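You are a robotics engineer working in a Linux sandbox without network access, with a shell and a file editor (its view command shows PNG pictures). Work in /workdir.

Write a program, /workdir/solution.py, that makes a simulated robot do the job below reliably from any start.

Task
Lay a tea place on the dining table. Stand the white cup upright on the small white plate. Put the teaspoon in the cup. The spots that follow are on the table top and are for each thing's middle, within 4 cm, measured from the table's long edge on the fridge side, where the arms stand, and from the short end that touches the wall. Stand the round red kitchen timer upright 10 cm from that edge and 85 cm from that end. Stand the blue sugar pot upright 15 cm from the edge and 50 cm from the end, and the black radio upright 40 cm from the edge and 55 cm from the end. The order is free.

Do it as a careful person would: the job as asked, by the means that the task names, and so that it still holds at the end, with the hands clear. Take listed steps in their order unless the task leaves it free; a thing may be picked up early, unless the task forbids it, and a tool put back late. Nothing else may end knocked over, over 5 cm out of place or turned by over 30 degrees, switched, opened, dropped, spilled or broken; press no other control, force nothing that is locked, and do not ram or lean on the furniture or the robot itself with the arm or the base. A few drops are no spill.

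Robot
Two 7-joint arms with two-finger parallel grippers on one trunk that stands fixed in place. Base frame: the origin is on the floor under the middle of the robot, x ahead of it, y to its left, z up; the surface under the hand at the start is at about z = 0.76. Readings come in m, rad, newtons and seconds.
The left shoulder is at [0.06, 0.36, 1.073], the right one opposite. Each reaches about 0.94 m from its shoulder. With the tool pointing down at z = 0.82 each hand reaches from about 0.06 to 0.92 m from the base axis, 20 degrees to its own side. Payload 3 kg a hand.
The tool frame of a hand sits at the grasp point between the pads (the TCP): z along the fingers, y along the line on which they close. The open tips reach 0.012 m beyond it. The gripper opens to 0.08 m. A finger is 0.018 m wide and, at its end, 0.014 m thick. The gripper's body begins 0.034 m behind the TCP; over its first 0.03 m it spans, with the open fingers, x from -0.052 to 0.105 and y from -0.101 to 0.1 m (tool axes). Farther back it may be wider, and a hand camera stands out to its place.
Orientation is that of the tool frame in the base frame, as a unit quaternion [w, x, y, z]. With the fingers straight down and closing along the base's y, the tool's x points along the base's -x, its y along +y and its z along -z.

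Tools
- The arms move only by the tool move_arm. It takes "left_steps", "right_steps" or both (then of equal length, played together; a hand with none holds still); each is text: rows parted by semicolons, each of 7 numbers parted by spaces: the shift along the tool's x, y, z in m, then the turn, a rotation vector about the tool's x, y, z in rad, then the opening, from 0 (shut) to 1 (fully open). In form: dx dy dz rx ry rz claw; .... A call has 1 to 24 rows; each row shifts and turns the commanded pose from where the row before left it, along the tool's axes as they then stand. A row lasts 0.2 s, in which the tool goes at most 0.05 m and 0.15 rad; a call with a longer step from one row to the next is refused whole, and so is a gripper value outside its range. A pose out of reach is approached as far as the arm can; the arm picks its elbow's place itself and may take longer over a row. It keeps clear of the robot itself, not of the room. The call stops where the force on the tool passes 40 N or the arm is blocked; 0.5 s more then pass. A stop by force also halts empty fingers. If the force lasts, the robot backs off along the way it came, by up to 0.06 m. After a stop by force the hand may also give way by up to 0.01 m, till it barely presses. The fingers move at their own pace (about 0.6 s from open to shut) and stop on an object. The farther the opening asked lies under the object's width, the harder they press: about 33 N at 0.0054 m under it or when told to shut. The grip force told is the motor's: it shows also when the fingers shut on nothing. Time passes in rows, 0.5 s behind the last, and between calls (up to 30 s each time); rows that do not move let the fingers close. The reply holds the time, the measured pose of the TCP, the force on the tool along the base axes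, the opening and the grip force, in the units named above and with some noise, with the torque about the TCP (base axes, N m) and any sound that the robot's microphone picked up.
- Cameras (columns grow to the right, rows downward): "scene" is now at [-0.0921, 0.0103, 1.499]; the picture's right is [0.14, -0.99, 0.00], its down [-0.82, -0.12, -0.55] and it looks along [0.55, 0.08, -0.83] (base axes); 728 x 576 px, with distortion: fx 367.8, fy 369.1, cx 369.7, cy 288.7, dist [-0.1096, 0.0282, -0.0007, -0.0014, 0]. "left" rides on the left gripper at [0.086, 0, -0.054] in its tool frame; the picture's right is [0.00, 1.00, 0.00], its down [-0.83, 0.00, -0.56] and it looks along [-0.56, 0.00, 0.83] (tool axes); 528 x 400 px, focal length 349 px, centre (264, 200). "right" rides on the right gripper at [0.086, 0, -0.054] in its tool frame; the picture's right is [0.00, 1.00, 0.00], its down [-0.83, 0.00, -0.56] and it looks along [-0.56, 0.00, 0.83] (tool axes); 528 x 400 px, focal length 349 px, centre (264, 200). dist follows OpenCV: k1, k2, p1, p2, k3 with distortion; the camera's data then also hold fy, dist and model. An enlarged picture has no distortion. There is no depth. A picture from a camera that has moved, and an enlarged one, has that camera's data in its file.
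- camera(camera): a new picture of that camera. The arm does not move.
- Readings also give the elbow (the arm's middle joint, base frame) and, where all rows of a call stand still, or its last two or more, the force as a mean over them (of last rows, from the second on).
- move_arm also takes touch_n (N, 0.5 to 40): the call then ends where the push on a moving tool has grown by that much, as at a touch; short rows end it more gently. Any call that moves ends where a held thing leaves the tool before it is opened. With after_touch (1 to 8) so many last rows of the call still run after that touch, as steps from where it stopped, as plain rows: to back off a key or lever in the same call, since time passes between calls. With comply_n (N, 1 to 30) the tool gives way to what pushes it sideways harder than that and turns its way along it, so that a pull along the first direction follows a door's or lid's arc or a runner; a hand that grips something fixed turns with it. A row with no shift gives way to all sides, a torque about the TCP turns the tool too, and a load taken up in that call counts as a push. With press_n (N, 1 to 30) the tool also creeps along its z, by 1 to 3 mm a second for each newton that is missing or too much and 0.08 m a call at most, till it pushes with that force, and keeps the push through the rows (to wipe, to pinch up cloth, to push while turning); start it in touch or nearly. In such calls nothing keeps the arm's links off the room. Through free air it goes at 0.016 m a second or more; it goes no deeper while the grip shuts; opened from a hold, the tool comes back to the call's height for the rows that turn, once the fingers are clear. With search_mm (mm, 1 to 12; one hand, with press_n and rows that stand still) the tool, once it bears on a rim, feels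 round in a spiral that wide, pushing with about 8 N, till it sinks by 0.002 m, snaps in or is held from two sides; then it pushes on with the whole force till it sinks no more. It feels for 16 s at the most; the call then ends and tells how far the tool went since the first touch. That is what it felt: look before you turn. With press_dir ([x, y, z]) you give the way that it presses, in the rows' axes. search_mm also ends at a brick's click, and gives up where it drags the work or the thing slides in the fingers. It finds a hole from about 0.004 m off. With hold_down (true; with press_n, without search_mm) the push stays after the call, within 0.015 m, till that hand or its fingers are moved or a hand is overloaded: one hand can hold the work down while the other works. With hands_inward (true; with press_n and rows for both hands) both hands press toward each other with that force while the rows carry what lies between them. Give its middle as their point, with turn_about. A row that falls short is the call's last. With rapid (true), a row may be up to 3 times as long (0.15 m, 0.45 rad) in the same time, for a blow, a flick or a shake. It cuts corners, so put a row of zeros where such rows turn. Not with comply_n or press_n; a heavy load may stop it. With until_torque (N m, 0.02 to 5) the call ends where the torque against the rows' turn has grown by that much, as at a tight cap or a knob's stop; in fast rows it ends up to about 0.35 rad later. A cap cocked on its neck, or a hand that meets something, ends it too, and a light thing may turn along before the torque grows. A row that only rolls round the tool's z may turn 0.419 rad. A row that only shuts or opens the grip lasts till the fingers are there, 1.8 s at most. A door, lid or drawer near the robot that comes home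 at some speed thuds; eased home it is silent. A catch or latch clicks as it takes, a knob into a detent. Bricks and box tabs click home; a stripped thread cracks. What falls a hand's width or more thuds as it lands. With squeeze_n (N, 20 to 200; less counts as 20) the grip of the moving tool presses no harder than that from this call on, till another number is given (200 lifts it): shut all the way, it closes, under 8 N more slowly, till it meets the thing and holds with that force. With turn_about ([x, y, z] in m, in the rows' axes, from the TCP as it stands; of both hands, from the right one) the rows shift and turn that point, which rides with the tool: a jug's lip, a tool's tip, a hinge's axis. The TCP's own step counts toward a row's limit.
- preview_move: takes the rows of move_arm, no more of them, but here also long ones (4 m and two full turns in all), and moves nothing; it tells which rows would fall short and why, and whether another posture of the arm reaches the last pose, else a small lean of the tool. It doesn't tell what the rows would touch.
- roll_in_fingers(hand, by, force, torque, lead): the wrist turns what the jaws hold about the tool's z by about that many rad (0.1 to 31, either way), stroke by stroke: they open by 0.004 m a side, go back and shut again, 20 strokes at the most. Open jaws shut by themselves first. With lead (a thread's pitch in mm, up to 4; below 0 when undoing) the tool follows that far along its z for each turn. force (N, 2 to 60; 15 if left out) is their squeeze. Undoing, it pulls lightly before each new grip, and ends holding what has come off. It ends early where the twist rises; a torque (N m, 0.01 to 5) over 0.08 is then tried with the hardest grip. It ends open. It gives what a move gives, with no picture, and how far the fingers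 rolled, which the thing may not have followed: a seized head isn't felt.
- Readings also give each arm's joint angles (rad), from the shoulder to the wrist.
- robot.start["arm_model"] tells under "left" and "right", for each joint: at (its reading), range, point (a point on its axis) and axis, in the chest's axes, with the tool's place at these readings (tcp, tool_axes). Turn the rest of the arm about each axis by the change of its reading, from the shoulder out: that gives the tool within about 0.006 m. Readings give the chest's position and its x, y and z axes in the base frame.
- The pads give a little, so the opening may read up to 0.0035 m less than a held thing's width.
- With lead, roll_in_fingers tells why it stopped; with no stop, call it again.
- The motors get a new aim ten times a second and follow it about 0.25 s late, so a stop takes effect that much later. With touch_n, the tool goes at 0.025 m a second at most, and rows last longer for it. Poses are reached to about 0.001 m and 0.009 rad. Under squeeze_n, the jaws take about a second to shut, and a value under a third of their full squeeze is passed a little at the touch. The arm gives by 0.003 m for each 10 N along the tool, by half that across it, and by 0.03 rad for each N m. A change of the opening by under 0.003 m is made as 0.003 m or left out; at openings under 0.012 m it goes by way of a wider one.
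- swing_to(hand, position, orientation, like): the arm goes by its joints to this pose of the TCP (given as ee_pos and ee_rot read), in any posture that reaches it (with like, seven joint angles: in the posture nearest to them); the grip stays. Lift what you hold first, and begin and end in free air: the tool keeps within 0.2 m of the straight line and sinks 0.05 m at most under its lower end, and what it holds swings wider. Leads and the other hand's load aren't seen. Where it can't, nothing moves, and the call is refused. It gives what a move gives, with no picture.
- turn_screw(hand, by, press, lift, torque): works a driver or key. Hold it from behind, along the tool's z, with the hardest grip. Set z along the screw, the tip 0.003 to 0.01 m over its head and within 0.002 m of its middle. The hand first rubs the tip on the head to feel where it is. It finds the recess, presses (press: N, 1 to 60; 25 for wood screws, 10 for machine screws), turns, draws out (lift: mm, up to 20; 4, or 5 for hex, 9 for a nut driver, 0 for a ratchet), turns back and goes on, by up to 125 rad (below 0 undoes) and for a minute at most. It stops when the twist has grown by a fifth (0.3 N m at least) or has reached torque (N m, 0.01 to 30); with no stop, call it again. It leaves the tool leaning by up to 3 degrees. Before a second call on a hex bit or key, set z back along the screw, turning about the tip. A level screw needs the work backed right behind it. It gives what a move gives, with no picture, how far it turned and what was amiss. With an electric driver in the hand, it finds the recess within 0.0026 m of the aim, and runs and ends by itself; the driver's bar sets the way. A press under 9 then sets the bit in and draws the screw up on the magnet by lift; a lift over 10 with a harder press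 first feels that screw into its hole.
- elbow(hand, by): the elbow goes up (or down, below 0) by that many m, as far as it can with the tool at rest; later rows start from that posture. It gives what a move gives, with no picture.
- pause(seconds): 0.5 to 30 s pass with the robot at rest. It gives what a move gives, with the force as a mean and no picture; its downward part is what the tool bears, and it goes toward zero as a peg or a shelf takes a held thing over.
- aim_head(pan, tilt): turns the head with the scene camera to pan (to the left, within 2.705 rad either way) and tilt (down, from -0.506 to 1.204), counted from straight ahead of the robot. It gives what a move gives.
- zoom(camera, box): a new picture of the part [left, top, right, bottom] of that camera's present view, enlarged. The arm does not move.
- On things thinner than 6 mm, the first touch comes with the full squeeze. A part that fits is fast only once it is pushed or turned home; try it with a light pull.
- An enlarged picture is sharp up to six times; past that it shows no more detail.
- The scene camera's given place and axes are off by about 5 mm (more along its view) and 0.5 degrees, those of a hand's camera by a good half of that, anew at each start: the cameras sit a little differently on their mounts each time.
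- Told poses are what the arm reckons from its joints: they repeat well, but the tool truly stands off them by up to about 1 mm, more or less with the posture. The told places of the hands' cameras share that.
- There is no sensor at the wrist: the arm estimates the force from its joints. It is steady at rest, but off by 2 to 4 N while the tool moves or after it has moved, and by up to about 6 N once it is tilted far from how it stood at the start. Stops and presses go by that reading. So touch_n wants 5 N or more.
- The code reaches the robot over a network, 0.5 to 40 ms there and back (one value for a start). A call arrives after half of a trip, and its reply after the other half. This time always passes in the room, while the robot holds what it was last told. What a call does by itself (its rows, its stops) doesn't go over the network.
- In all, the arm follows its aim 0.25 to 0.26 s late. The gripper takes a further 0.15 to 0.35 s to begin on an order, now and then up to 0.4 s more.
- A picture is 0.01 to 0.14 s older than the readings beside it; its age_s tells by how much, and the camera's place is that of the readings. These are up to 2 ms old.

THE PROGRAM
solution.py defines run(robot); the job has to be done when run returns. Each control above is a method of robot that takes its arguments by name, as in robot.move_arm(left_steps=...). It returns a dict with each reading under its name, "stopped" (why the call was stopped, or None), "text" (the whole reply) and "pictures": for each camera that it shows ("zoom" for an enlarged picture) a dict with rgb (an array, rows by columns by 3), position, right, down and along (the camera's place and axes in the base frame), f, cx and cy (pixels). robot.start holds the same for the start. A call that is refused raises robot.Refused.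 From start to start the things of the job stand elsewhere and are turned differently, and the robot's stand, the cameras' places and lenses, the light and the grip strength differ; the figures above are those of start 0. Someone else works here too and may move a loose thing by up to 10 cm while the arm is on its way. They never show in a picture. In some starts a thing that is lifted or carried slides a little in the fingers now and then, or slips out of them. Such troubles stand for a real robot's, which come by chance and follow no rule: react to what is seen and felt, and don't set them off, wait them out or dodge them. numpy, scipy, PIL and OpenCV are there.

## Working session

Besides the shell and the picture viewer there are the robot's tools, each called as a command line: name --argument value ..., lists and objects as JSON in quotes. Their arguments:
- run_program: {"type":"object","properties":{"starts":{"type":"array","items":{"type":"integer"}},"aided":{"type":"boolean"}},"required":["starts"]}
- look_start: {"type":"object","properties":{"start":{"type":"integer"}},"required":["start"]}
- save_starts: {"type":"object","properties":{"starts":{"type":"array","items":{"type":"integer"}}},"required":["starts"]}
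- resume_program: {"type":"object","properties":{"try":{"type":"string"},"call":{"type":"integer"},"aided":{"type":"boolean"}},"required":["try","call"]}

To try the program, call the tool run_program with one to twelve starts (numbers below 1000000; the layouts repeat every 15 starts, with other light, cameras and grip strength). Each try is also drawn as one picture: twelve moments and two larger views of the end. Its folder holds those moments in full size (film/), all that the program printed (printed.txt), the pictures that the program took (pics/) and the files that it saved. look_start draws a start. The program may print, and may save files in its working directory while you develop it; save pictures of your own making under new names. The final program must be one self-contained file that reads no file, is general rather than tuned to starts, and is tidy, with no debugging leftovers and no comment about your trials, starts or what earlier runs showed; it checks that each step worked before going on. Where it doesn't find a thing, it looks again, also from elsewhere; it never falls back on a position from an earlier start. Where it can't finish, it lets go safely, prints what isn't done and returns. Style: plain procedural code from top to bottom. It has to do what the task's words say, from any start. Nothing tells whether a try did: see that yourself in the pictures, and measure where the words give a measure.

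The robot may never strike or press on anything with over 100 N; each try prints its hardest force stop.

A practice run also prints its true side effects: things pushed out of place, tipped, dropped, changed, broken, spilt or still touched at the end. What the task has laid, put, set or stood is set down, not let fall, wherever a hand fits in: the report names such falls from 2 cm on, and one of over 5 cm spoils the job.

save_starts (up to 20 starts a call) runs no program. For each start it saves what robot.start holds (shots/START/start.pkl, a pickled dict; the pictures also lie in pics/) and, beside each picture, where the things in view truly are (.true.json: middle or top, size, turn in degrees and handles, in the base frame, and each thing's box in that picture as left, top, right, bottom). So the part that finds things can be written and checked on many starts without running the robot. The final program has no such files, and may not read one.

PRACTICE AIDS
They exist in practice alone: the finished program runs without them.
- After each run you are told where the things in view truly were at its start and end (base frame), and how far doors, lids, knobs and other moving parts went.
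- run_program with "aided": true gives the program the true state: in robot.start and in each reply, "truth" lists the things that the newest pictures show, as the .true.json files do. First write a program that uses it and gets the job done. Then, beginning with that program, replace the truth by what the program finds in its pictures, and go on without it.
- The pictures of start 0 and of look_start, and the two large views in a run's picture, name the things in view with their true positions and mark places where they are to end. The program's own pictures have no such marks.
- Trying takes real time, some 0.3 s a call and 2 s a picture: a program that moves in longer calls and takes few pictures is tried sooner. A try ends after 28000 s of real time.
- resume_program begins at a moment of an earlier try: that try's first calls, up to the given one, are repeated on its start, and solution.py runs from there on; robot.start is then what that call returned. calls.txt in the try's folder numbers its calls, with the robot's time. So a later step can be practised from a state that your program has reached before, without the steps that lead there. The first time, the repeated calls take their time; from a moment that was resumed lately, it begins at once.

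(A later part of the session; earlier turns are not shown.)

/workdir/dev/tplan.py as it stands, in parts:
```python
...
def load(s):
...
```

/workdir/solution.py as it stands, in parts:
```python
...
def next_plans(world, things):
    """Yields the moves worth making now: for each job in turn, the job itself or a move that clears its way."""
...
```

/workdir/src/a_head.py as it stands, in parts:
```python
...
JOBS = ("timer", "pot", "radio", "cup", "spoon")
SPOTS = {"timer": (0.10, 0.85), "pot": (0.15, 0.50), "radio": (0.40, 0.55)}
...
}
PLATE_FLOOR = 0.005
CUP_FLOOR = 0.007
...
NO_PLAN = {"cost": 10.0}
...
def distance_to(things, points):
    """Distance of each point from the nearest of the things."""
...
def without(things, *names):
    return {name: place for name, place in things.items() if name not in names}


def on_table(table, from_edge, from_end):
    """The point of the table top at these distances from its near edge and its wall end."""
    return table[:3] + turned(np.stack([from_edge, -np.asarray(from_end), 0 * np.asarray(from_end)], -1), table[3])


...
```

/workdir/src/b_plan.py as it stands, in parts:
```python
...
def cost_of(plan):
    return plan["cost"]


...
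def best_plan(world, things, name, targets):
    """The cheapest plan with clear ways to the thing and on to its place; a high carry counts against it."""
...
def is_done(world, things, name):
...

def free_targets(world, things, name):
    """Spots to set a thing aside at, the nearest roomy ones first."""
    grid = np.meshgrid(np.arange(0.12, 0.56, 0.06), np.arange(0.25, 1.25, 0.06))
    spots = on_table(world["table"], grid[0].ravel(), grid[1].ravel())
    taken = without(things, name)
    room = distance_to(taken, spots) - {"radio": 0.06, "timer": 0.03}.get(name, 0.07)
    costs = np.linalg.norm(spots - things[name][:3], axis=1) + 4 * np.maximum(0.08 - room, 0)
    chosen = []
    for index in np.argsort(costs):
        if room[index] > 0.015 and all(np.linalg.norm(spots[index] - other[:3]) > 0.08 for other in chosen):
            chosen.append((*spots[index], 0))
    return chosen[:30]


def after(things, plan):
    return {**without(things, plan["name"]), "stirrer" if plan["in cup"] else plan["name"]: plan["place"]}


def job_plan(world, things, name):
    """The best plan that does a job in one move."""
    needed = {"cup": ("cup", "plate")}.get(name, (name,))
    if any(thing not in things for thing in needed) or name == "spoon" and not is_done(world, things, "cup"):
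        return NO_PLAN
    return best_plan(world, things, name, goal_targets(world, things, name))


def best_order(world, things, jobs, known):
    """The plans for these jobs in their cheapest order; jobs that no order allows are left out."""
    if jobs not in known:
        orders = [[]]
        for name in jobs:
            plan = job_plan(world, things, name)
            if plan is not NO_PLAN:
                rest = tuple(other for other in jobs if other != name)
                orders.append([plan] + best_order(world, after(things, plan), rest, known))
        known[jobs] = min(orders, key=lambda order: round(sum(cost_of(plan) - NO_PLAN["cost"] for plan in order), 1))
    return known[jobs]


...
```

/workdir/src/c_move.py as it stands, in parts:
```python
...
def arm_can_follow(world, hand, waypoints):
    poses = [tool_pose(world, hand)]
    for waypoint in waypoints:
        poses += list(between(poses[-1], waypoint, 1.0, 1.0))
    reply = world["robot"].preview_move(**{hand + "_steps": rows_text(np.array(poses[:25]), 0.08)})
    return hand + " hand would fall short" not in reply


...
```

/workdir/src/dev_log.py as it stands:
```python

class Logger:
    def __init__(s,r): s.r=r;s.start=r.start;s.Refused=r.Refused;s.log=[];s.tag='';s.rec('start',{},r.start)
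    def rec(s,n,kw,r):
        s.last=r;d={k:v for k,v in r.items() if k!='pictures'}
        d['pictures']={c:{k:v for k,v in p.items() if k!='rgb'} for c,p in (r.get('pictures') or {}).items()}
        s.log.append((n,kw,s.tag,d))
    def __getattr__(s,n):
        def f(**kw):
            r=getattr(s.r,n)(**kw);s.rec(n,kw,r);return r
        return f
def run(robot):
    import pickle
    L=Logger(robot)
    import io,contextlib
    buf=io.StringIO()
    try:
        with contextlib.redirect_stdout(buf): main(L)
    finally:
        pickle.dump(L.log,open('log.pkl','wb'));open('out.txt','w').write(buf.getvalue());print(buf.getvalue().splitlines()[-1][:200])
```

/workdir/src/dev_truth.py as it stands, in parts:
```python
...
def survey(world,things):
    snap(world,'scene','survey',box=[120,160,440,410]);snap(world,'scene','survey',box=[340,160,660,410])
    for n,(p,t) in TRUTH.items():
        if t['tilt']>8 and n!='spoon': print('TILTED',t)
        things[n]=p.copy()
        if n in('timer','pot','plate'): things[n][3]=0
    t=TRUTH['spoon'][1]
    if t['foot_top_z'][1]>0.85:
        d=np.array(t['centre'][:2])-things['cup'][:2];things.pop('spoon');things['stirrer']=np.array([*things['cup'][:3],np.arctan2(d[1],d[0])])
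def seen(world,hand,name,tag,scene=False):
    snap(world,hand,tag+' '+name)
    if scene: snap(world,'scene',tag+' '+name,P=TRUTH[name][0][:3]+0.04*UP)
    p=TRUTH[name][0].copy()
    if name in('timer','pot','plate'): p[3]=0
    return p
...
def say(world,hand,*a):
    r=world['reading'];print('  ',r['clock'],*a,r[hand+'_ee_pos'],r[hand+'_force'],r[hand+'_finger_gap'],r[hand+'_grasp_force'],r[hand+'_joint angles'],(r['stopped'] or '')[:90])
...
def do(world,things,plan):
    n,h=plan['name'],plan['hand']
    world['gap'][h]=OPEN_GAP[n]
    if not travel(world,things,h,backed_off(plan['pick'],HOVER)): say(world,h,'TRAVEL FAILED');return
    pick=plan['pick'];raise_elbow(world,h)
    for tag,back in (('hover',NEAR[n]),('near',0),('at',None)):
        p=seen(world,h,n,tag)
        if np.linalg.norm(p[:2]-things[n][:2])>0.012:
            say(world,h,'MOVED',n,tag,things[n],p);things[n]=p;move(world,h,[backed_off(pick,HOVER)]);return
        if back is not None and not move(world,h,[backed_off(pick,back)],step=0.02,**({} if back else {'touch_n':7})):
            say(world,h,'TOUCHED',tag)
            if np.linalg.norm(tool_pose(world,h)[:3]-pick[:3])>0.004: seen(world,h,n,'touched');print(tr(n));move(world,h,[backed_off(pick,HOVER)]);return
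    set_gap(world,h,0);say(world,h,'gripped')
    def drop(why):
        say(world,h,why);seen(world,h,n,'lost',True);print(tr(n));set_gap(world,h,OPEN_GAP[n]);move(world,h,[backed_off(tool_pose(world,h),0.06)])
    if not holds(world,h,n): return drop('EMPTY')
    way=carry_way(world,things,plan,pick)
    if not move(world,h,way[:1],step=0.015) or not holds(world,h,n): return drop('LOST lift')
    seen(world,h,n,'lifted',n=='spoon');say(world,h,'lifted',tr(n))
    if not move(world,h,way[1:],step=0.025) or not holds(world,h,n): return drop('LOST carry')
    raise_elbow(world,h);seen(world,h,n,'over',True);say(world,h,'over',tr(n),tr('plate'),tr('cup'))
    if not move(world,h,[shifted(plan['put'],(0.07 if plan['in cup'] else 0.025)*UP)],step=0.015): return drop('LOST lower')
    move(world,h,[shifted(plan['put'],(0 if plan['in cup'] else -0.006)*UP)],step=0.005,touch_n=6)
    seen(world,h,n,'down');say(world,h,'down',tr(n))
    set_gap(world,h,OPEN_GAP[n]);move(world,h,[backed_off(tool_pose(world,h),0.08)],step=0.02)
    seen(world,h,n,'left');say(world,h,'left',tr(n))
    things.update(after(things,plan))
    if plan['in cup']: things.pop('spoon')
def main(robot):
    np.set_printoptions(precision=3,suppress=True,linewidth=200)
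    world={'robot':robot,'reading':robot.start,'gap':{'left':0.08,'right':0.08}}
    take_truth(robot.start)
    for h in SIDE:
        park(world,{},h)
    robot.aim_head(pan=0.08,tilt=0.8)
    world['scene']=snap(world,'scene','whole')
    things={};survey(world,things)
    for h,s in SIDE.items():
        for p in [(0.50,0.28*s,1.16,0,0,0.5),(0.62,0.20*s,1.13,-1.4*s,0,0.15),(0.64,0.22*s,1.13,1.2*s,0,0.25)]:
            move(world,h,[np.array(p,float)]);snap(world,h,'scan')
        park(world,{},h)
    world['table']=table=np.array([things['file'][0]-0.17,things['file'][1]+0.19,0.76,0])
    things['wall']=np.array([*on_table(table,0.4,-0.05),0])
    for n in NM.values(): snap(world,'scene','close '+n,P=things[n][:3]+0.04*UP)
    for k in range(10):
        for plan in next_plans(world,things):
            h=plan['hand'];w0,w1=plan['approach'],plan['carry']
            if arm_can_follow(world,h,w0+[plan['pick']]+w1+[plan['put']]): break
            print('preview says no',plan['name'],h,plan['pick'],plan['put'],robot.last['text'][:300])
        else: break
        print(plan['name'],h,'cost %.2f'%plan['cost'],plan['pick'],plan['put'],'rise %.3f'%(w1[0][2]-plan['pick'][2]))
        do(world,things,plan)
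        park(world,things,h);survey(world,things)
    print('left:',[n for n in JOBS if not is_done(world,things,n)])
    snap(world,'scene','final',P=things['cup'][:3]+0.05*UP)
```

```bash
cd /workdir && export OMP_NUM_THREADS=1; (timeout 400 python3 dev/tplan.py 8 9 > /tmp/a.txt &  timeout 400 python3 dev/tplan.py 6 14 > /tmp/b.txt; wait); cat /tmp/a.txt /tmp/b.txt; python3 - <<'E'
import sys;sys.argv=['x'];sys.path.insert(0,'dev')
from tplan import *
for s in(8,9,6,14): print(s,{k:v.round(2).tolist() for k,v in load(s)[1].items()})
E
```

```text
8   radio right cost 0.15 [ 0.768 -0.229  0.946  0.175  0.     0.   ] [ 0.5   -0.15   0.946 -0.349  0.     0.   ] rise 0.025 5.5s
  cup right cost 1.54 [ 0.495 -0.323  0.808  1.187  0.     0.   ] [ 0.637 -0.016  0.813  1.972  0.     0.   ] rise 0.100 9.7s
  spoon left cost 1.20 [ 0.61   0.184  0.775 -1.571  0.     0.6  ] [ 0.663 -0.031  0.892 -0.524  0.    -0.571] rise 0.025 5.6s
  pot left cost 0.02 [ 0.461  0.22   0.824 -0.436  0.     0.   ] [ 0.503  0.201  0.824 -0.436  0.     0.   ] rise 0.025 3.0s
  radio left cost 2.34 [ 0.5   -0.15   0.946 -0.349  0.     0.   ] [ 0.78   0.21   0.946 -0.087  0.     0.   ] rise 0.175 1.4s
  timer left cost 2.02 [ 0.71   0.365  0.792 -1.047  0.     0.   ] [ 0.48  -0.09   0.792 -1.047  0.     0.   ] rise 0.135 0.6s
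radio:r0.2 cup:r1.5^0.10 spoon:l1.2 pot:l0.0 radio:l2.3^0.18 timer:l2.0^0.14 | left: [] 26s
9   radio right cost 0.35 [ 0.759 -0.294  0.946  0.279  0.     0.   ] [0.56  0.03  0.946 0.279 0.    0.   ] rise 0.045 4.5s
  radio left cost 0.23 [0.56  0.03  0.946 0.279 0.    0.   ] [0.78  0.21  0.946 0.803 0.    0.   ] rise 0.025 2.6s
  cup right cost 1.18 [ 0.493 -0.141  0.817  0.367  0.    -0.3  ] [ 0.797 -0.049  0.822  0.367  0.    -0.3  ] rise 0.045 1.2s
  timer left cost 0.11 [ 0.69   0.362  0.792 -1.1    0.     0.   ] [ 0.48  -0.09   0.792 -1.1    0.     0.   ] rise 0.025 0.9s
  spoon left cost 2.88 [ 0.586  0.204  0.774 -0.262  0.     0.2  ] [ 0.815 -0.06   0.868 -0.524  0.    -0.971] rise 0.025 0.1s
  pot left cost 0.02 [ 0.499  0.346  0.824 -0.175  0.     0.   ] [ 0.519  0.196  0.824 -0.175  0.     0.   ] rise 0.025 0.0s
radio:r0.3 radio:l0.2 cup:r1.2 timer:l0.1 spoon:l2.9 pot:l0.0 | left: [] 9s
6   timer left cost 0.56 [ 0.731  0.401  0.792 -1.047  0.     0.   ] [ 0.43  -0.14   0.792 -1.047  0.     0.   ] rise 0.045 7.8s
  pot right cost 0.01 [0.378 0.256 0.824 0.977 0.    0.   ] [0.426 0.246 0.824 0.977 0.    0.   ] rise 0.025 3.0s
  cup right cost 0.48 [ 0.604 -0.363  0.808 -0.785  0.     0.   ] [ 0.489  0.003  0.813 -0.785  0.     0.   ] rise 0.045 1.3s
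  spoon left cost 4.09 [ 0.66   0.417  0.772 -2.059  0.     0.   ] [ 0.47   0.021  0.877 -0.75   0.     1.171] rise 0.025 3.8s
  radio right cost 1.06 [ 0.774 -0.136  0.948  1.937 -0.45   0.   ] [ 0.73   0.16   0.948  2.199 -0.45   0.   ] rise 0.025 0.1s
timer:l0.6 pot:r0.0 cup:r0.5 spoon:l4.1 radio:r1.1 | left: [] 16s
14   timer left cost 0.45 [0.786 0.374 0.792 0.559 0.    0.   ] [ 0.48  -0.09   0.792  0.559  0.     0.   ] rise 0.045 8.6s
  cup left cost 0.86 [ 0.76   0.033  0.808 -1.833  0.     0.   ] [ 0.537  0.046  0.813 -1.833  0.     0.   ] rise 0.045 1.8s
  radio left cost 2.82 [ 0.812 -0.116  0.948 -3.264  0.45   0.45 ] [ 0.78   0.21   0.948 -2.74   0.45   0.45 ] rise 0.025 0.4s
  spoon left cost 1.22 [ 0.457  0.268  0.775 -1.396  0.     0.6  ] [ 0.561  0.029  0.892 -0.611  0.    -0.571] rise 0.025 0.1s
  pot left cost 0.04 [ 0.584  0.367  0.824 -0.401  0.     0.   ] [ 0.505  0.2    0.824 -0.401  0.     0.   ] rise 0.025 0.0s
timer:l0.5 cup:l0.9 radio:l2.8 spoon:l1.2 pot:l0.0 | left: [] 11s
8 {'cup': [0.49, -0.32, 0.76, -2.22], 'plate': [0.64, -0.02, 0.76, -1.62], 'spoon': [0.61, 0.24, 0.76, 1.57], 'timer': [0.71, 0.36, 0.76, -2.36], 'pot': [0.49, 0.28, 0.76, 0.87], 'radio': [0.77, -0.23, 0.76, -2.97], 'file': [0.55, 0.57, 0.76, 0.14], 'wall': [0.78, 0.81, 0.76, 0.0]}
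9 {'cup': [0.49, -0.14, 0.76, -0.16], 'plate': [0.8, -0.05, 0.76, 3.04], 'spoon': [0.56, 0.21, 0.76, 2.88], 'timer': [0.69, 0.36, 0.76, 0.99], 'pot': [0.51, 0.41, 0.76, 1.4], 'radio': [0.76, -0.29, 0.76, -2.86], 'file': [0.55, 0.57, 0.76, 0.14], 'wall': [0.78, 0.81, 0.76, 0.0]}
6 {'cup': [0.6, -0.36, 0.76, 2.36], 'plate': [0.49, 0.0, 0.76, -1.59], 'spoon': [0.64, 0.38, 0.76, -2.06], 'timer': [0.73, 0.4, 0.76, 0.0], 'pot': [0.43, 0.22, 0.76, -0.07], 'radio': [0.77, -0.14, 0.76, 1.94], 'file': [0.5, 0.52, 0.76, 0.14], 'wall': [0.73, 0.76, 0.76, 0.0]}
14 {'cup': [0.76, 0.03, 0.76, 1.05], 'plate': [0.54, 0.05, 0.76, 3.05], 'spoon': [0.45, 0.32, 0.76, 1.75], 'timer': [0.79, 0.37, 0.76, 2.65], 'pot': [0.61, 0.43, 0.76, 1.69], 'radio': [0.81, -0.12, 0.76, -0.12], 'file': [0.55, 0.57, 0.76, 0.14], 'wall': [0.78, 0.81, 0.76, 0.0]}
```

```bash
cd /workdir && python3 - <<'E'
p='/workdir/src/b_plan.py';s=open(p).read()
a=s.index("def free_targets(");b=s.index("def after(")
s=s[:a]+'''def free_targets(world, things, name):
    """Spots to set a thing down at for a while, as (x, y, z, cost): roomy, on its way and off the others' spots."""
    grid = np.meshgrid(np.arange(0.12, 0.56, 0.05), np.arange(0.25, 1.25, 0.05))
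    spots = on_table(world["table"], grid[0].ravel(), grid[1].ravel())
    here = things[name][:3]
    goal = on_table(world["table"], *SPOTS[name]) if name in SPOTS else things.get("plate", here)[:3]
    room = distance_to(without(things, name), spots) - min(RADIUS[name], 0.06)
    costs = 3 * (np.linalg.norm(spots - here, axis=1) + np.linalg.norm(spots - goal, axis=1) - np.linalg.norm(goal - here))
    for other in without(SPOTS, name):
        apart = np.linalg.norm(spots - on_table(world["table"], *SPOTS[other]), axis=1)
        costs += 1.5 * (apart < RADIUS[name] + RADIUS[other] + 0.03)
    chosen = []
    for index in np.argsort(costs + 8 * np.maximum(0.06 - room, 0)):
        if room[index] > 0.015 and all(np.linalg.norm(spots[index] - other[:3]) > 0.07 for other in chosen):
            chosen.append((*spots[index], costs[index]))
    return chosen[:24]


'''+s[b:]
open(p,'w').write(s)
p='/workdir/src/a_head.py';s=open(p).read()
s=s.replace("PLATE_FLOOR =",'RADIUS = {"cup": 0.06, "plate": 0.075, "spoon": 0.07, "timer": 0.031, "pot": 0.068, "radio": 0.13}\nPLATE_FLOOR =');open(p,'w').write(s)
E
export OMP_NUM_THREADS=1; (timeout 400 python3 dev/tplan.py 8 9 > /tmp/a.txt &  timeout 400 python3 dev/tplan.py 6  > /tmp/b.txt; wait); cat /tmp/a.txt /tmp/b.txt
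```

```text
8   radio right cost 0.33 [ 0.768 -0.229  0.946  0.175  0.     0.   ] [ 0.65  -0.19   0.946  0.175  0.     0.   ] rise 0.025 5.1s
  radio right cost 0.02 [ 0.65  -0.19   0.946  0.175  0.     0.   ] [ 0.65  -0.19   0.946  0.175  0.     0.   ] rise 0.025 21.5s
  radio right cost 0.02 [ 0.65  -0.19   0.946  0.175  0.     0.   ] [ 0.65  -0.19   0.946  0.175  0.     0.   ] rise 0.025 23.0s
  radio right cost 0.02 [ 0.65  -0.19   0.946  0.175  0.     0.   ] [ 0.65  -0.19   0.946  0.175  0.     0.   ] rise 0.025 23.5s
  radio right cost 0.02 [ 0.65  -0.19   0.946  0.175  0.     0.   ] [ 0.65  -0.19   0.946  0.175  0.     0.   ] rise 0.025 23.5s
  radio right cost 0.02 [ 0.65  -0.19   0.946  0.175  0.     0.   ] [ 0.65  -0.19   0.946  0.175  0.     0.   ] rise 0.025 22.2s
  radio right cost 0.02 [ 0.65  -0.19   0.946  0.175  0.     0.   ] [ 0.65  -0.19   0.946  0.175  0.     0.   ] rise 0.025 23.6s
  radio right cost 0.02 [ 0.65  -0.19   0.946  0.175  0.     0.   ] [ 0.65  -0.19   0.946  0.175  0.     0.   ] rise 0.025 19.4s
  radio right cost 0.02 [ 0.65  -0.19   0.946  0.175  0.     0.   ] [ 0.65  -0.19   0.946  0.175  0.     0.   ] rise 0.025 22.6s
  radio right cost 0.02 [ 0.65  -0.19   0.946  0.175  0.     0.   ] [ 0.65  -0.19   0.946  0.175  0.     0.   ] rise 0.025 24.2s
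  radio right cost 0.02 [ 0.65  -0.19   0.946  0.175  0.     0.   ] [ 0.65  -0.19   0.946  0.175  0.     0.   ] rise 0.025 23.0s
  radio right cost 0.02 [ 0.65  -0.19   0.946  0.175  0.     0.   ] [ 0.65  -0.19   0.946  0.175  0.     0.   ] rise 0.025 21.3s
radio:r0.3 radio:r0.0 radio:r0.0 radio:r0.0 radio:r0.0 radio:r0.0 radio:r0.0 radio:r0.0 radio:r0.0 radio:r0.0 radio:r0.0 radio:r0.0 | left: ['timer', 'pot', 'radio', 'cup', 'spoon'] 253s
9   radio right cost 0.60 [ 0.759 -0.294  0.946  0.279  0.     0.   ] [0.65  0.06  0.946 0.541 0.    0.   ] rise 0.045 2.9s
  radio left cost 0.20 [0.65  0.06  0.946 0.541 0.    0.   ] [0.78  0.21  0.946 0.803 0.    0.   ] rise 0.025 2.0s
  cup right cost 1.18 [ 0.493 -0.141  0.817  0.367  0.    -0.3  ] [ 0.797 -0.049  0.822  0.367  0.    -0.3  ] rise 0.045 1.1s
  timer left cost 0.11 [ 0.69   0.362  0.792 -1.1    0.     0.   ] [ 0.48  -0.09   0.792 -1.1    0.     0.   ] rise 0.025 1.0s
  spoon left cost 2.88 [ 0.586  0.204  0.774 -0.262  0.     0.2  ] [ 0.815 -0.06   0.868 -0.524  0.    -0.971] rise 0.025 0.1s
  pot left cost 0.02 [ 0.499  0.346  0.824 -0.175  0.     0.   ] [ 0.519  0.196  0.824 -0.175  0.     0.   ] rise 0.025 0.1s
radio:r0.6 radio:l0.2 cup:r1.2 timer:l0.1 spoon:l2.9 pot:l0.0 | left: [] 7s
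6   timer left cost 0.56 [ 0.731  0.401  0.792 -1.047  0.     0.   ] [ 0.43  -0.14   0.792 -1.047  0.     0.   ] rise 0.045 7.8s
  pot right cost 0.01 [0.378 0.256 0.824 0.977 0.    0.   ] [0.426 0.246 0.824 0.977 0.    0.   ] rise 0.025 2.9s
  cup right cost 0.48 [ 0.604 -0.363  0.808 -0.785  0.     0.   ] [ 0.489  0.003  0.813 -0.785  0.     0.   ] rise 0.045 1.1s
  spoon left cost 4.09 [ 0.66   0.417  0.772 -2.059  0.     0.   ] [ 0.47   0.021  0.877 -0.75   0.     1.171] rise 0.025 2.7s
  radio right cost 1.06 [ 0.774 -0.136  0.948  1.937 -0.45   0.   ] [ 0.73   0.16   0.948  2.199 -0.45   0.   ] rise 0.025 0.0s
timer:l0.6 pot:r0.0 cup:r0.5 spoon:l4.1 radio:r1.1 | left: [] 14s
```

```bash
cd /workdir && python3 - <<'E'
p='/workdir/src/b_plan.py';s=open(p).read()
s=s[:s.index("def best_order(")]+'''def gain(order):
    return round(sum(NO_PLAN["cost"] - cost_of(plan) for plan in order), 1)


def best_order(world, things, known):
    """The plans for the open jobs in their cheapest order; jobs that no order allows are left out."""
    jobs = open_jobs(world, things)
    if jobs not in known:
        firsts = [plan for plan in (job_plan(world, things, name) for name in jobs) if plan is not NO_PLAN]
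        known[jobs] = max([[plan] + best_order(world, after(things, plan), known) for plan in firsts] + [[]], key=gain)
    return known[jobs]


def helping_plans(world, things, name, limit):
    """Moves that make a job easier than the limit: of a thing in its way, or of the thing itself part way."""
    fixed = (name, "cup") if name == "spoon" or "stirrer" in things else (name,)
    movable = [other for other in JOBS if other in things and other not in fixed]
    groups = (group for size in (1, 2) for group in itertools.combinations(movable, size))
    blockers = next((group for group in groups if cost_of(job_plan(world, without(things, *group), name)) < limit - 1), ())
    found = []
    for mover in blockers + (name,):
        rest = [other for other in blockers if mover not in (other, name)]
        for target in free_targets(world, things, mover):
            plan = best_plan(world, things, mover, [target])
            if 1 + cost_of(plan) < limit:
                total = 1 + cost_of(plan) + len(rest) + cost_of(job_plan(world, without(after(things, plan), *rest), name))
                found += [(total, plan)] * int(total < limit)
    return [plan for _, plan in sorted(found, key=lambda option: option[0])[:4]]


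def next_plan(world, things):
    """The move to make now: the first of the best order, or one that helps a job which is hard in any order."""
    order = best_order(world, things, {})
    best, most = (order or [NO_PLAN])[0], gain(order)
    for name in open_jobs(world, things):
        cost = next((cost_of(plan) for plan in order if plan["name"] == name), NO_PLAN["cost"])
        if cost > 3 and (name != "spoon" or is_done(world, things, "cup")):
            for plan in helping_plans(world, things, name, cost):
                gained = gain(best_order(world, after(things, plan), {})) - cost_of(plan) - 1
                if gained > most or best is NO_PLAN:
                    best, most = plan, gained
    return best
'''
s=s.replace('''def free_targets(''','''def open_jobs(world, things):
    return tuple(name for name in JOBS if not is_done(world, things, name))


def free_targets(''')
s=s.replace("if room[index] > 0.015 and all(np.linalg.norm(spots[index] - other[:3]) > 0.07 for other in chosen):","if room[index] > 0.015 and all(np.linalg.norm(spots[index] - other[:3]) > 0.07 for other in chosen + [here]):")
open(p,'w').write(s)
E
export OMP_NUM_THREADS=1; (timeout 500 python3 dev/tplan.py 8  > /tmp/a.txt &  timeout 500 python3 dev/tplan.py 6 9 > /tmp/b.txt; wait); cat /tmp/a.txt /tmp/b.txt
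```

```text
8   radio right cost 1.20 [ 0.768 -0.229  0.947  0.175 -0.15   0.   ] [ 0.8   -0.04   0.947  1.484 -0.15   0.   ] rise 0.025 46.2s
  timer left cost 0.37 [ 0.71   0.365  0.792 -0.785  0.     0.   ] [ 0.48  -0.09   0.792 -0.785  0.     0.   ] rise 0.045 6.2s
  cup right cost 0.46 [ 0.495 -0.323  0.808  0.925  0.     0.   ] [ 0.637 -0.016  0.813  0.401  0.     0.   ] rise 0.045 1.7s
  spoon left cost 1.03 [ 0.61   0.184  0.775 -1.571  0.     0.6  ] [ 0.663 -0.031  0.892 -0.524  0.    -0.571] rise 0.025 0.6s
  pot left cost 0.02 [ 0.461  0.22   0.824 -0.436  0.     0.   ] [ 0.503  0.201  0.824 -0.436  0.     0.   ] rise 0.025 0.3s
  radio left cost 1.10 [ 0.8   -0.04   0.947 -1.658  0.3    0.   ] [ 0.78   0.21   0.947 -1.658  0.3    0.   ] rise 0.025 0.1s
radio:r1.2 timer:l0.4 cup:r0.5 spoon:l1.0 pot:l0.0 radio:l1.1 | left: [] 55s
6   timer left cost 0.56 [ 0.731  0.401  0.792 -1.047  0.     0.   ] [ 0.43  -0.14   0.792 -1.047  0.     0.   ] rise 0.045 7.9s
  pot right cost 0.01 [0.378 0.256 0.824 0.977 0.    0.   ] [0.426 0.246 0.824 0.977 0.    0.   ] rise 0.025 3.2s
  cup right cost 0.48 [ 0.604 -0.363  0.808 -0.785  0.     0.   ] [ 0.489  0.003  0.813 -0.785  0.     0.   ] rise 0.045 1.3s
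  spoon left cost 4.09 [ 0.66   0.417  0.772 -2.059  0.     0.   ] [ 0.47   0.021  0.877 -0.75   0.     1.171] rise 0.025 3.0s
  radio right cost 1.06 [ 0.774 -0.136  0.948  1.937 -0.45   0.   ] [ 0.73   0.16   0.948  2.199 -0.45   0.   ] rise 0.025 0.1s
timer:l0.6 pot:r0.0 cup:r0.5 spoon:l4.1 radio:r1.1 | left: [] 15s
9   radio right cost 0.58 [ 0.759 -0.294  0.946  0.279  0.     0.   ] [ 0.6   -0.24   0.946  0.279  0.     0.   ] rise 0.025 13.8s
  cup left cost 1.53 [ 0.493 -0.141  0.817 -0.942  0.    -0.3  ] [ 0.797 -0.049  0.822 -0.419  0.    -0.3  ] rise 0.045 3.3s
  spoon left cost 0.37 [ 0.596  0.202  0.775 -0.262  0.     0.5  ] [ 0.818 -0.061  0.878 -0.524  0.    -0.671] rise 0.025 2.8s
  radio left cost 0.79 [ 0.6   -0.24   0.947  0.279 -0.15   0.   ] [ 0.78   0.21   0.947  0.279 -0.15   0.   ] rise 0.025 2.2s
  timer left cost 0.41 [ 0.69   0.362  0.792 -1.1    0.     0.   ] [ 0.48  -0.09   0.792 -1.1    0.     0.   ] rise 0.045 0.8s
  pot left cost 0.02 [ 0.499  0.346  0.824 -0.175  0.     0.   ] [ 0.519  0.196  0.824 -0.175  0.     0.   ] rise 0.025 0.0s
radio:r0.6 cup:l1.5 spoon:l0.4 radio:l0.8 timer:l0.4 pot:l0.0 | left: [] 23s
```

```bash
cd /workdir && python3 - <<'E'
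p='/workdir/src/dev_truth.py';s=open(p).read()
a=s.index("        for plan in next_plans(world,things):");b=s.index("        print(plan['name'],h,'cost")
s=s[:a]+'''        plan=next_plan(world,things)
        if plan is NO_PLAN: break
        h=plan['hand'];w0,w1=plan['approach'],plan['carry']
        if not arm_can_follow(world,h,w0+[plan['pick']]+w1+[plan['put']]):
            print('preview says no',plan['name'],h,plan['pick'],plan['put'],robot.last['text'][:300]);world['failed'].append((h,plan['pick']));continue
'''+s[b:]
s=s.replace("world={'robot':robot,","world={'failed':[],'robot':robot,")
s=s.replace("say(world,h,'TRAVEL FAILED');return","say(world,h,'TRAVEL FAILED');world['failed'].append((h,plan['pick']));return")
s=s.replace("seen(world,h,n,'touched');","world['failed'].append((h,pick));seen(world,h,n,'touched');")
s=s.replace("        if t['tilt']>8","        if n=='spoon' and t['foot_top_z'][1]>0.85: pass\n        elif t['tilt']>8")
open(p,'w').write(s)
E
cat src/a_head.py src/b_plan.py src/c_move.py src/dev_truth.py src/dev_log.py > solution.py; python3 -c "import solution"
```

```text
(no output)
```

run_program --starts '[18,21,23,24,25,26,27,28,29]' --aided true

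```text
start 18: the program ran to its end; ended at 178 s after 152 calls; force stops 0; side effects: none; picture: runs/007_start18/film.png
truly, at the start (base frame, m): tea cup middle [0.467, -0.288, 0.795], turned -48.0 degrees; dessert plate middle [0.374, -0.05, 0.772], turned 162.0 degrees; teaspoon middle [0.54, -0.01, 0.764], turned -65.0 degrees; kitchen timer middle [0.528, 0.283, 0.777], turned -179.0 degrees; dining table top [0.665, -0.255, 0.76], turned 90.0 degrees; sugar pot middle [0.374, 0.298, 0.803], turned 17.0 degrees; radio middle [0.865, -0.209, 0.856], turned 3.0 degrees; dial middle [0.528, 0.283, 0.808], turned to 0.0 degrees (shut 0.0, open 355.0); recipe file middle [0.45, 0.47, 0.915], turned 98.0 degrees
truly, at the end (base frame, m): tea cup middle [0.387, -0.064, 0.8], turned -48.0 degrees; dessert plate middle [0.374, -0.05, 0.772], turned 162.0 degrees; teaspoon middle [0.363, -0.036, 0.826], turned -50.0 degrees; kitchen timer middle [0.38, -0.19, 0.777], turned -119.0 degrees; dining table top [0.665, -0.255, 0.76], turned 90.0 degrees; sugar pot middle [0.431, 0.152, 0.803], turned 24.0 degrees; radio middle [0.677, 0.112, 0.856], turned 32.0 degrees; recipe file middle [0.45, 0.47, 0.915], turned 98.0 degrees
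truly, parts that move: dial turns from 0 (shut) to 355 (open) degrees: 0 at the start, 0 to 0 on the way, 0 at the end
left: []

start 21: the program ran to its end; ended at 173 s after 150 calls; force stops 0; side effects: none; picture: runs/007_start21/film.png
truly, at the start (base frame, m): tea cup middle [0.59, -0.349, 0.795], turned 135.0 degrees; dessert plate middle [0.489, 0.003, 0.772], turned -91.0 degrees; teaspoon middle [0.641, 0.382, 0.764], turned -118.0 degrees; kitchen timer middle [0.731, 0.401, 0.777], turned 0.0 degrees; dining table top [0.715, -0.205, 0.76], turned 90.0 degrees; sugar pot middle [0.432, 0.22, 0.803], turned -4.0 degrees; radio middle [0.774, -0.136, 0.856], turned 111.0 degrees; recipe file middle [0.5, 0.52, 0.915], turned 98.0 degrees; dial middle [0.731, 0.401, 0.808], turned to 0.0 degrees (shut 0.0, open 355.0); radio tuning knob middle [0.786, -0.026, 0.816], turned to 0.0 degrees (shut 0.0, open 270.0)
truly, at the end (base frame, m): tea cup middle [0.476, 0.016, 0.799], turned 135.0 degrees; dessert plate middle [0.489, 0.003, 0.772], turned -90.0 degrees; teaspoon middle [0.476, 0.014, 0.825], turned -43.0 degrees; kitchen timer middle [0.431, -0.141, 0.777], turned 0.0 degrees; dining table top [0.715, -0.205, 0.76], turned 90.0 degrees; sugar pot middle [0.472, 0.212, 0.803], turned 3.0 degrees; radio middle [0.729, 0.157, 0.856], turned 126.0 degrees; recipe file middle [0.5, 0.52, 0.915], turned 98.0 degrees
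truly, parts that move: dial turns from 0 (shut) to 355 (open) degrees: 0 at the start, 0 to 0.1 on the way, 0.1 at the end; radio tuning knob turns from 0 (shut) to 270 (open) degrees: 0 at the start, 0 to 0 on the way, 0 at the end
left: []

start 23: the program ran to its end; ended at 216 s after 171 calls; force stops 0; side effects: none; picture: runs/007_start23/film.png
truly, at the start (base frame, m): tea cup middle [0.483, -0.339, 0.795], turned -127.0 degrees; dessert plate middle [0.637, -0.016, 0.772], turned -93.0 degrees; teaspoon middle [0.61, 0.239, 0.764], turned 90.0 degrees; kitchen timer middle [0.71, 0.365, 0.777], turned -135.0 degrees; dining table top [0.765, -0.155, 0.76], turned 90.0 degrees; sugar pot middle [0.488, 0.279, 0.803], turned 49.0 degrees; radio middle [0.768, -0.229, 0.856], turned -170.0 degrees; dial middle [0.71, 0.365, 0.808], turned to 0.0 degrees (shut 0.0, open 355.0); radio tuning knob middle [0.662, -0.196, 0.816], turned to 0.0 degrees (shut 0.0, open 270.0); radio volume knob middle [0.708, -0.188, 0.816], turned to 0.0 degrees (shut 0.0, open 270.0); recipe file middle [0.55, 0.57, 0.915], turned 98.0 degrees
truly, at the end (base frame, m): tea cup middle [0.62, -0.025, 0.8], turned -158.0 degrees; dessert plate middle [0.637, -0.016, 0.772], turned -93.0 degrees; teaspoon middle [0.653, -0.026, 0.826], turned 145.0 degrees; kitchen timer middle [0.48, -0.089, 0.777], turned -135.0 degrees; dining table top [0.765, -0.155, 0.76], turned 90.0 degrees; sugar pot middle [0.524, 0.263, 0.803], turned 44.0 degrees; radio middle [0.783, 0.211, 0.856], turned -94.0 degrees; recipe file middle [0.55, 0.57, 0.915], turned 98.0 degrees
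truly, parts that move: dial turns from 0 (shut) to 355 (open) degrees: 0 at the start, 0 to 0 on the way, 0 at the end; radio tuning knob turns from 0 (shut) to 270 (open) degrees: 0 at the start, 0 to 0 on the way, 0 at the end; radio volume knob turns from 0 (shut) to 270 (open) degrees: 0 at the start, 0 to 0 on the way, 0 at the end
left: []

start 24: the program ran to its end; ended at 220 s after 183 calls; force stops 0; side effects: none; picture: runs/007_start24/film.png
truly, at the start (base frame, m): tea cup middle [0.512, -0.144, 0.795], turned -8.0 degrees; dessert plate middle [0.797, -0.049, 0.772], turned 174.0 degrees; teaspoon middle [0.557, 0.212, 0.764], turned 165.0 degrees; kitchen timer middle [0.69, 0.362, 0.777], turned 57.0 degrees; dining table top [0.765, -0.155, 0.76], turned 90.0 degrees; sugar pot middle [0.51, 0.41, 0.803], turned 80.0 degrees; radio middle [0.759, -0.293, 0.856], turned -164.0 degrees; dial middle [0.69, 0.362, 0.808], turned to 0.0 degrees (shut 0.0, open 355.0); radio tuning knob middle [0.65, -0.271, 0.816], turned to 0.0 degrees (shut 0.0, open 270.0); recipe file middle [0.55, 0.57, 0.915], turned 98.0 degrees; radio volume knob middle [0.695, -0.258, 0.816], turned to 0.0 degrees (shut 0.0, open 270.0)
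truly, at the end (base frame, m): tea cup middle [0.815, -0.047, 0.8], turned 8.0 degrees; dessert plate middle [0.798, -0.049, 0.772], turned 173.0 degrees; teaspoon middle [0.811, -0.059, 0.826], turned 152.0 degrees; kitchen timer middle [0.48, -0.089, 0.777], turned 57.0 degrees; dining table top [0.765, -0.155, 0.76], turned 90.0 degrees; sugar pot middle [0.524, 0.259, 0.803], turned 83.0 degrees; radio middle [0.782, 0.206, 0.856], turned -164.0 degrees; recipe file middle [0.55, 0.57, 0.915], turned 98.0 degrees
truly, parts that move: dial turns from 0 (shut) to 355 (open) degrees: 0 at the start, 0 to 0.1 on the way, 0.1 at the end; radio tuning knob turns from 0 (shut) to 270 (open) degrees: 0 at the start, 0 to 0 on the way, 0 at the end; radio volume knob turns from 0 (shut) to 270 (open) degrees: 0 at the start, 0 to 0 on the way, 0 at the end
left: []

start 25: the program ran to its end; ended at 161 s after 136 calls; force stops 0; side effects: none; picture: runs/007_start25/film.png
truly, at the start (base frame, m): tea cup middle [0.46, -0.176, 0.795], turned -39.0 degrees; dessert plate middle [0.457, 0.0, 0.772], turned -79.0 degrees; teaspoon middle [0.644, 0.374, 0.764], turned -153.0 degrees; kitchen timer middle [0.488, 0.154, 0.777], turned -164.0 degrees; sugar pot middle [0.439, 0.331, 0.803], turned 94.0 degrees; radio middle [0.681, -0.285, 0.856], turned -81.0 degrees; recipe file middle [0.5, 0.52, 0.915], turned 98.0 degrees; radio volume knob middle [0.639, -0.344, 0.816], turned to 0.0 degrees (shut 0.0, open 270.0); radio tuning knob middle [0.646, -0.391, 0.816], turned to 0.0 degrees (shut 0.0, open 270.0); dial middle [0.488, 0.154, 0.808], turned to 0.0 degrees (shut 0.0, open 355.0)
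truly, at the end (base frame, m): tea cup middle [0.473, -0.012, 0.8], turned -39.0 degrees; dessert plate middle [0.457, 0.0, 0.772], turned -79.0 degrees; teaspoon middle [0.446, 0.013, 0.825], turned -48.0 degrees; kitchen timer middle [0.43, -0.14, 0.777], turned -104.0 degrees; dining table top [0.715, -0.205, 0.76], turned 90.0 degrees; sugar pot middle [0.472, 0.237, 0.803], turned 93.0 degrees; radio middle [0.727, 0.131, 0.856], turned -52.0 degrees; recipe file middle [0.5, 0.52, 0.915], turned 98.0 degrees
truly, parts that move: radio volume knob turns from 0 (shut) to 270 (open) degrees: 0 at the start, 0 to 0 on the way, 0 at the end; radio tuning knob turns from 0 (shut) to 270 (open) degrees: 0 at the start, 0 to 0 on the way, 0 at the end; dial turns from 0 (shut) to 355 (open) degrees: 0 at the start, 0 to 0.1 on the way, 0.1 at the end
left: []

start 26: the program ran to its end; ended at 192 s after 156 calls; force stops 0; side effects: none; picture: runs/007_start26/film.png
truly, at the start (base frame, m): tea cup middle [0.506, -0.279, 0.795], turned 151.0 degrees; dessert plate middle [0.544, -0.04, 0.772], turned -101.0 degrees; teaspoon middle [0.398, 0.085, 0.764], turned -101.0 degrees; kitchen timer middle [0.58, 0.359, 0.777], turned 65.0 degrees; dining table top [0.715, -0.255, 0.76], turned 90.0 degrees; sugar pot middle [0.431, 0.28, 0.803], turned 110.0 degrees; radio middle [0.892, -0.248, 0.856], turned 178.0 degrees; recipe file middle [0.5, 0.47, 0.915], turned 98.0 degrees; dial middle [0.58, 0.359, 0.808], turned to 0.0 degrees (shut 0.0, open 355.0); radio tuning knob middle [0.795, -0.193, 0.816], turned to 0.0 degrees (shut 0.0, open 270.0); radio volume knob middle [0.841, -0.195, 0.816], turned to 0.0 degrees (shut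 0.0, open 270.0)
truly, at the end (base frame, m): tea cup middle [0.526, -0.031, 0.8], turned 151.0 degrees; dessert plate middle [0.544, -0.04, 0.772], turned -101.0 degrees; teaspoon middle [0.527, -0.047, 0.826], turned 18.0 degrees; kitchen timer middle [0.43, -0.19, 0.777], turned -69.0 degrees; dining table top [0.715, -0.255, 0.76], turned 90.0 degrees; sugar pot middle [0.476, 0.156, 0.803], turned 105.0 degrees; radio middle [0.73, 0.111, 0.856], turned -167.0 degrees; recipe file middle [0.5, 0.47, 0.915], turned 98.0 degrees
truly, parts that move: dial turns from 0 (shut) to 355 (open) degrees: 0 at the start, 0 to 0.1 on the way, 0.1 at the end; radio tuning knob turns from 0 (shut) to 270 (open) degrees: 0 at the start, 0 to 0 on the way, 0 at the end; radio volume knob turns from 0 (shut) to 270 (open) degrees: 0 at the start, 0 to 0 on the way, 0 at the end
left: []

start 27: the program ran to its end; ended at 168 s after 151 calls; force stops 0; side effects: none; picture: runs/007_start27/film.png
truly, at the start (base frame, m): tea cup middle [0.34, -0.247, 0.795], turned -121.0 degrees; dessert plate middle [0.408, 0.013, 0.772], turned 99.0 degrees; teaspoon middle [0.51, 0.189, 0.764], turned 90.0 degrees; kitchen timer middle [0.559, 0.342, 0.777], turned -97.0 degrees; dining table top [0.665, -0.205, 0.76], turned 90.0 degrees; sugar pot middle [0.377, 0.234, 0.803], turned -114.0 degrees; radio middle [0.787, -0.169, 0.856], turned 96.0 degrees; dial middle [0.559, 0.342, 0.808], turned to 0.0 degrees (shut 0.0, open 355.0); recipe file middle [0.45, 0.52, 0.915], turned 98.0 degrees; radio tuning knob middle [0.828, -0.065, 0.816], turned to 0.0 degrees (shut 0.0, open 270.0)
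truly, at the end (base frame, m): tea cup middle [0.399, -0.004, 0.799], turned -121.0 degrees; dessert plate middle [0.408, 0.013, 0.772], turned 100.0 degrees; teaspoon middle [0.395, 0.001, 0.826], turned 41.0 degrees; kitchen timer middle [0.38, -0.14, 0.777], turned -97.0 degrees; dining table top [0.665, -0.205, 0.76], turned 90.0 degrees; sugar pot middle [0.422, 0.216, 0.803], turned -123.0 degrees; radio middle [0.678, 0.157, 0.856], turned 126.0 degrees; recipe file middle [0.45, 0.52, 0.915], turned 98.0 degrees
truly, parts that move: dial turns from 0 (shut) to 355 (open) degrees: 0 at the start, 0 to 0 on the way, 0 at the end; radio tuning knob turns from 0 (shut) to 270 (open) degrees: 0 at the start, 0 to 0 on the way, 0 at the end
left: []

start 28: the program ran to its end; ended at 172 s after 152 calls; force stops 0; side effects: none; picture: runs/007_start28/film.png
truly, at the start (base frame, m): tea cup middle [0.424, -0.392, 0.795], turned -11.0 degrees; dessert plate middle [0.598, -0.078, 0.772], turned 111.0 degrees; teaspoon middle [0.613, 0.11, 0.764], turned -179.0 degrees; kitchen timer middle [0.576, 0.285, 0.777], turned 108.0 degrees; dining table top [0.715, -0.255, 0.76], turned 90.0 degrees; sugar pot middle [0.436, 0.294, 0.803], turned 104.0 degrees; radio middle [0.84, -0.274, 0.856], turned 53.0 degrees; dial middle [0.576, 0.285, 0.808], turned to 0.0 degrees (shut 0.0, open 355.0); recipe file middle [0.5, 0.47, 0.915], turned 98.0 degrees
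truly, at the end (base frame, m): tea cup middle [0.618, -0.082, 0.8], turned -11.0 degrees; dessert plate middle [0.599, -0.078, 0.772], turned 111.0 degrees; teaspoon middle [0.611, -0.091, 0.826], turned 135.0 degrees; kitchen timer middle [0.432, -0.19, 0.777], turned 108.0 degrees; dining table top [0.715, -0.255, 0.76], turned 90.0 degrees; sugar pot middle [0.475, 0.151, 0.803], turned 117.0 degrees; radio middle [0.726, 0.108, 0.856], turned 113.0 degrees; recipe file middle [0.5, 0.47, 0.915], turned 98.0 degrees
truly, parts that move: dial turns from 0 (shut) to 355 (open) degrees: 0 at the start, 0 to 0 on the way, 0 at the end
left: []

start 29: the program ran to its end; ended at 176 s after 151 calls; force stops 0; side effects: none; picture: runs/007_start29/film.png
truly, at the start (base frame, m): tea cup middle [0.77, 0.05, 0.795], turned 60.0 degrees; dessert plate middle [0.537, 0.046, 0.772], turned 175.0 degrees; teaspoon middle [0.447, 0.322, 0.764], turned 100.0 degrees; kitchen timer middle [0.786, 0.374, 0.777], turned 152.0 degrees; sugar pot middle [0.609, 0.427, 0.803], turned 97.0 degrees; radio middle [0.812, -0.116, 0.856], turned -7.0 degrees; recipe file middle [0.55, 0.57, 0.915], turned 98.0 degrees
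truly, at the end (base frame, m): tea cup middle [0.546, 0.062, 0.8], turned 60.0 degrees; dessert plate middle [0.537, 0.046, 0.772], turned 175.0 degrees; teaspoon middle [0.552, 0.036, 0.826], turned 146.0 degrees; kitchen timer middle [0.48, -0.09, 0.777], turned 151.0 degrees; dining table top [0.765, -0.155, 0.76], turned 90.0 degrees; sugar pot middle [0.528, 0.259, 0.803], turned 97.0 degrees; radio middle [0.78, 0.211, 0.856], turned 23.0 degrees; recipe file middle [0.55, 0.57, 0.915], turned 98.0 degrees
truly, parts that move: dial turns from 0 (shut) to 355 (open) degrees: 0 at the start, 0 to 0 on the way, 0 at the end; radio volume knob turns from 0 (shut) to 270 (open) degrees: 0 at the start, 0 to 0 on the way, 0 at the end; radio tuning knob turns from 0 (shut) to 270 (open) degrees: 0 at the start, 0 to 0 on the way, 0 at the end
left: []
```

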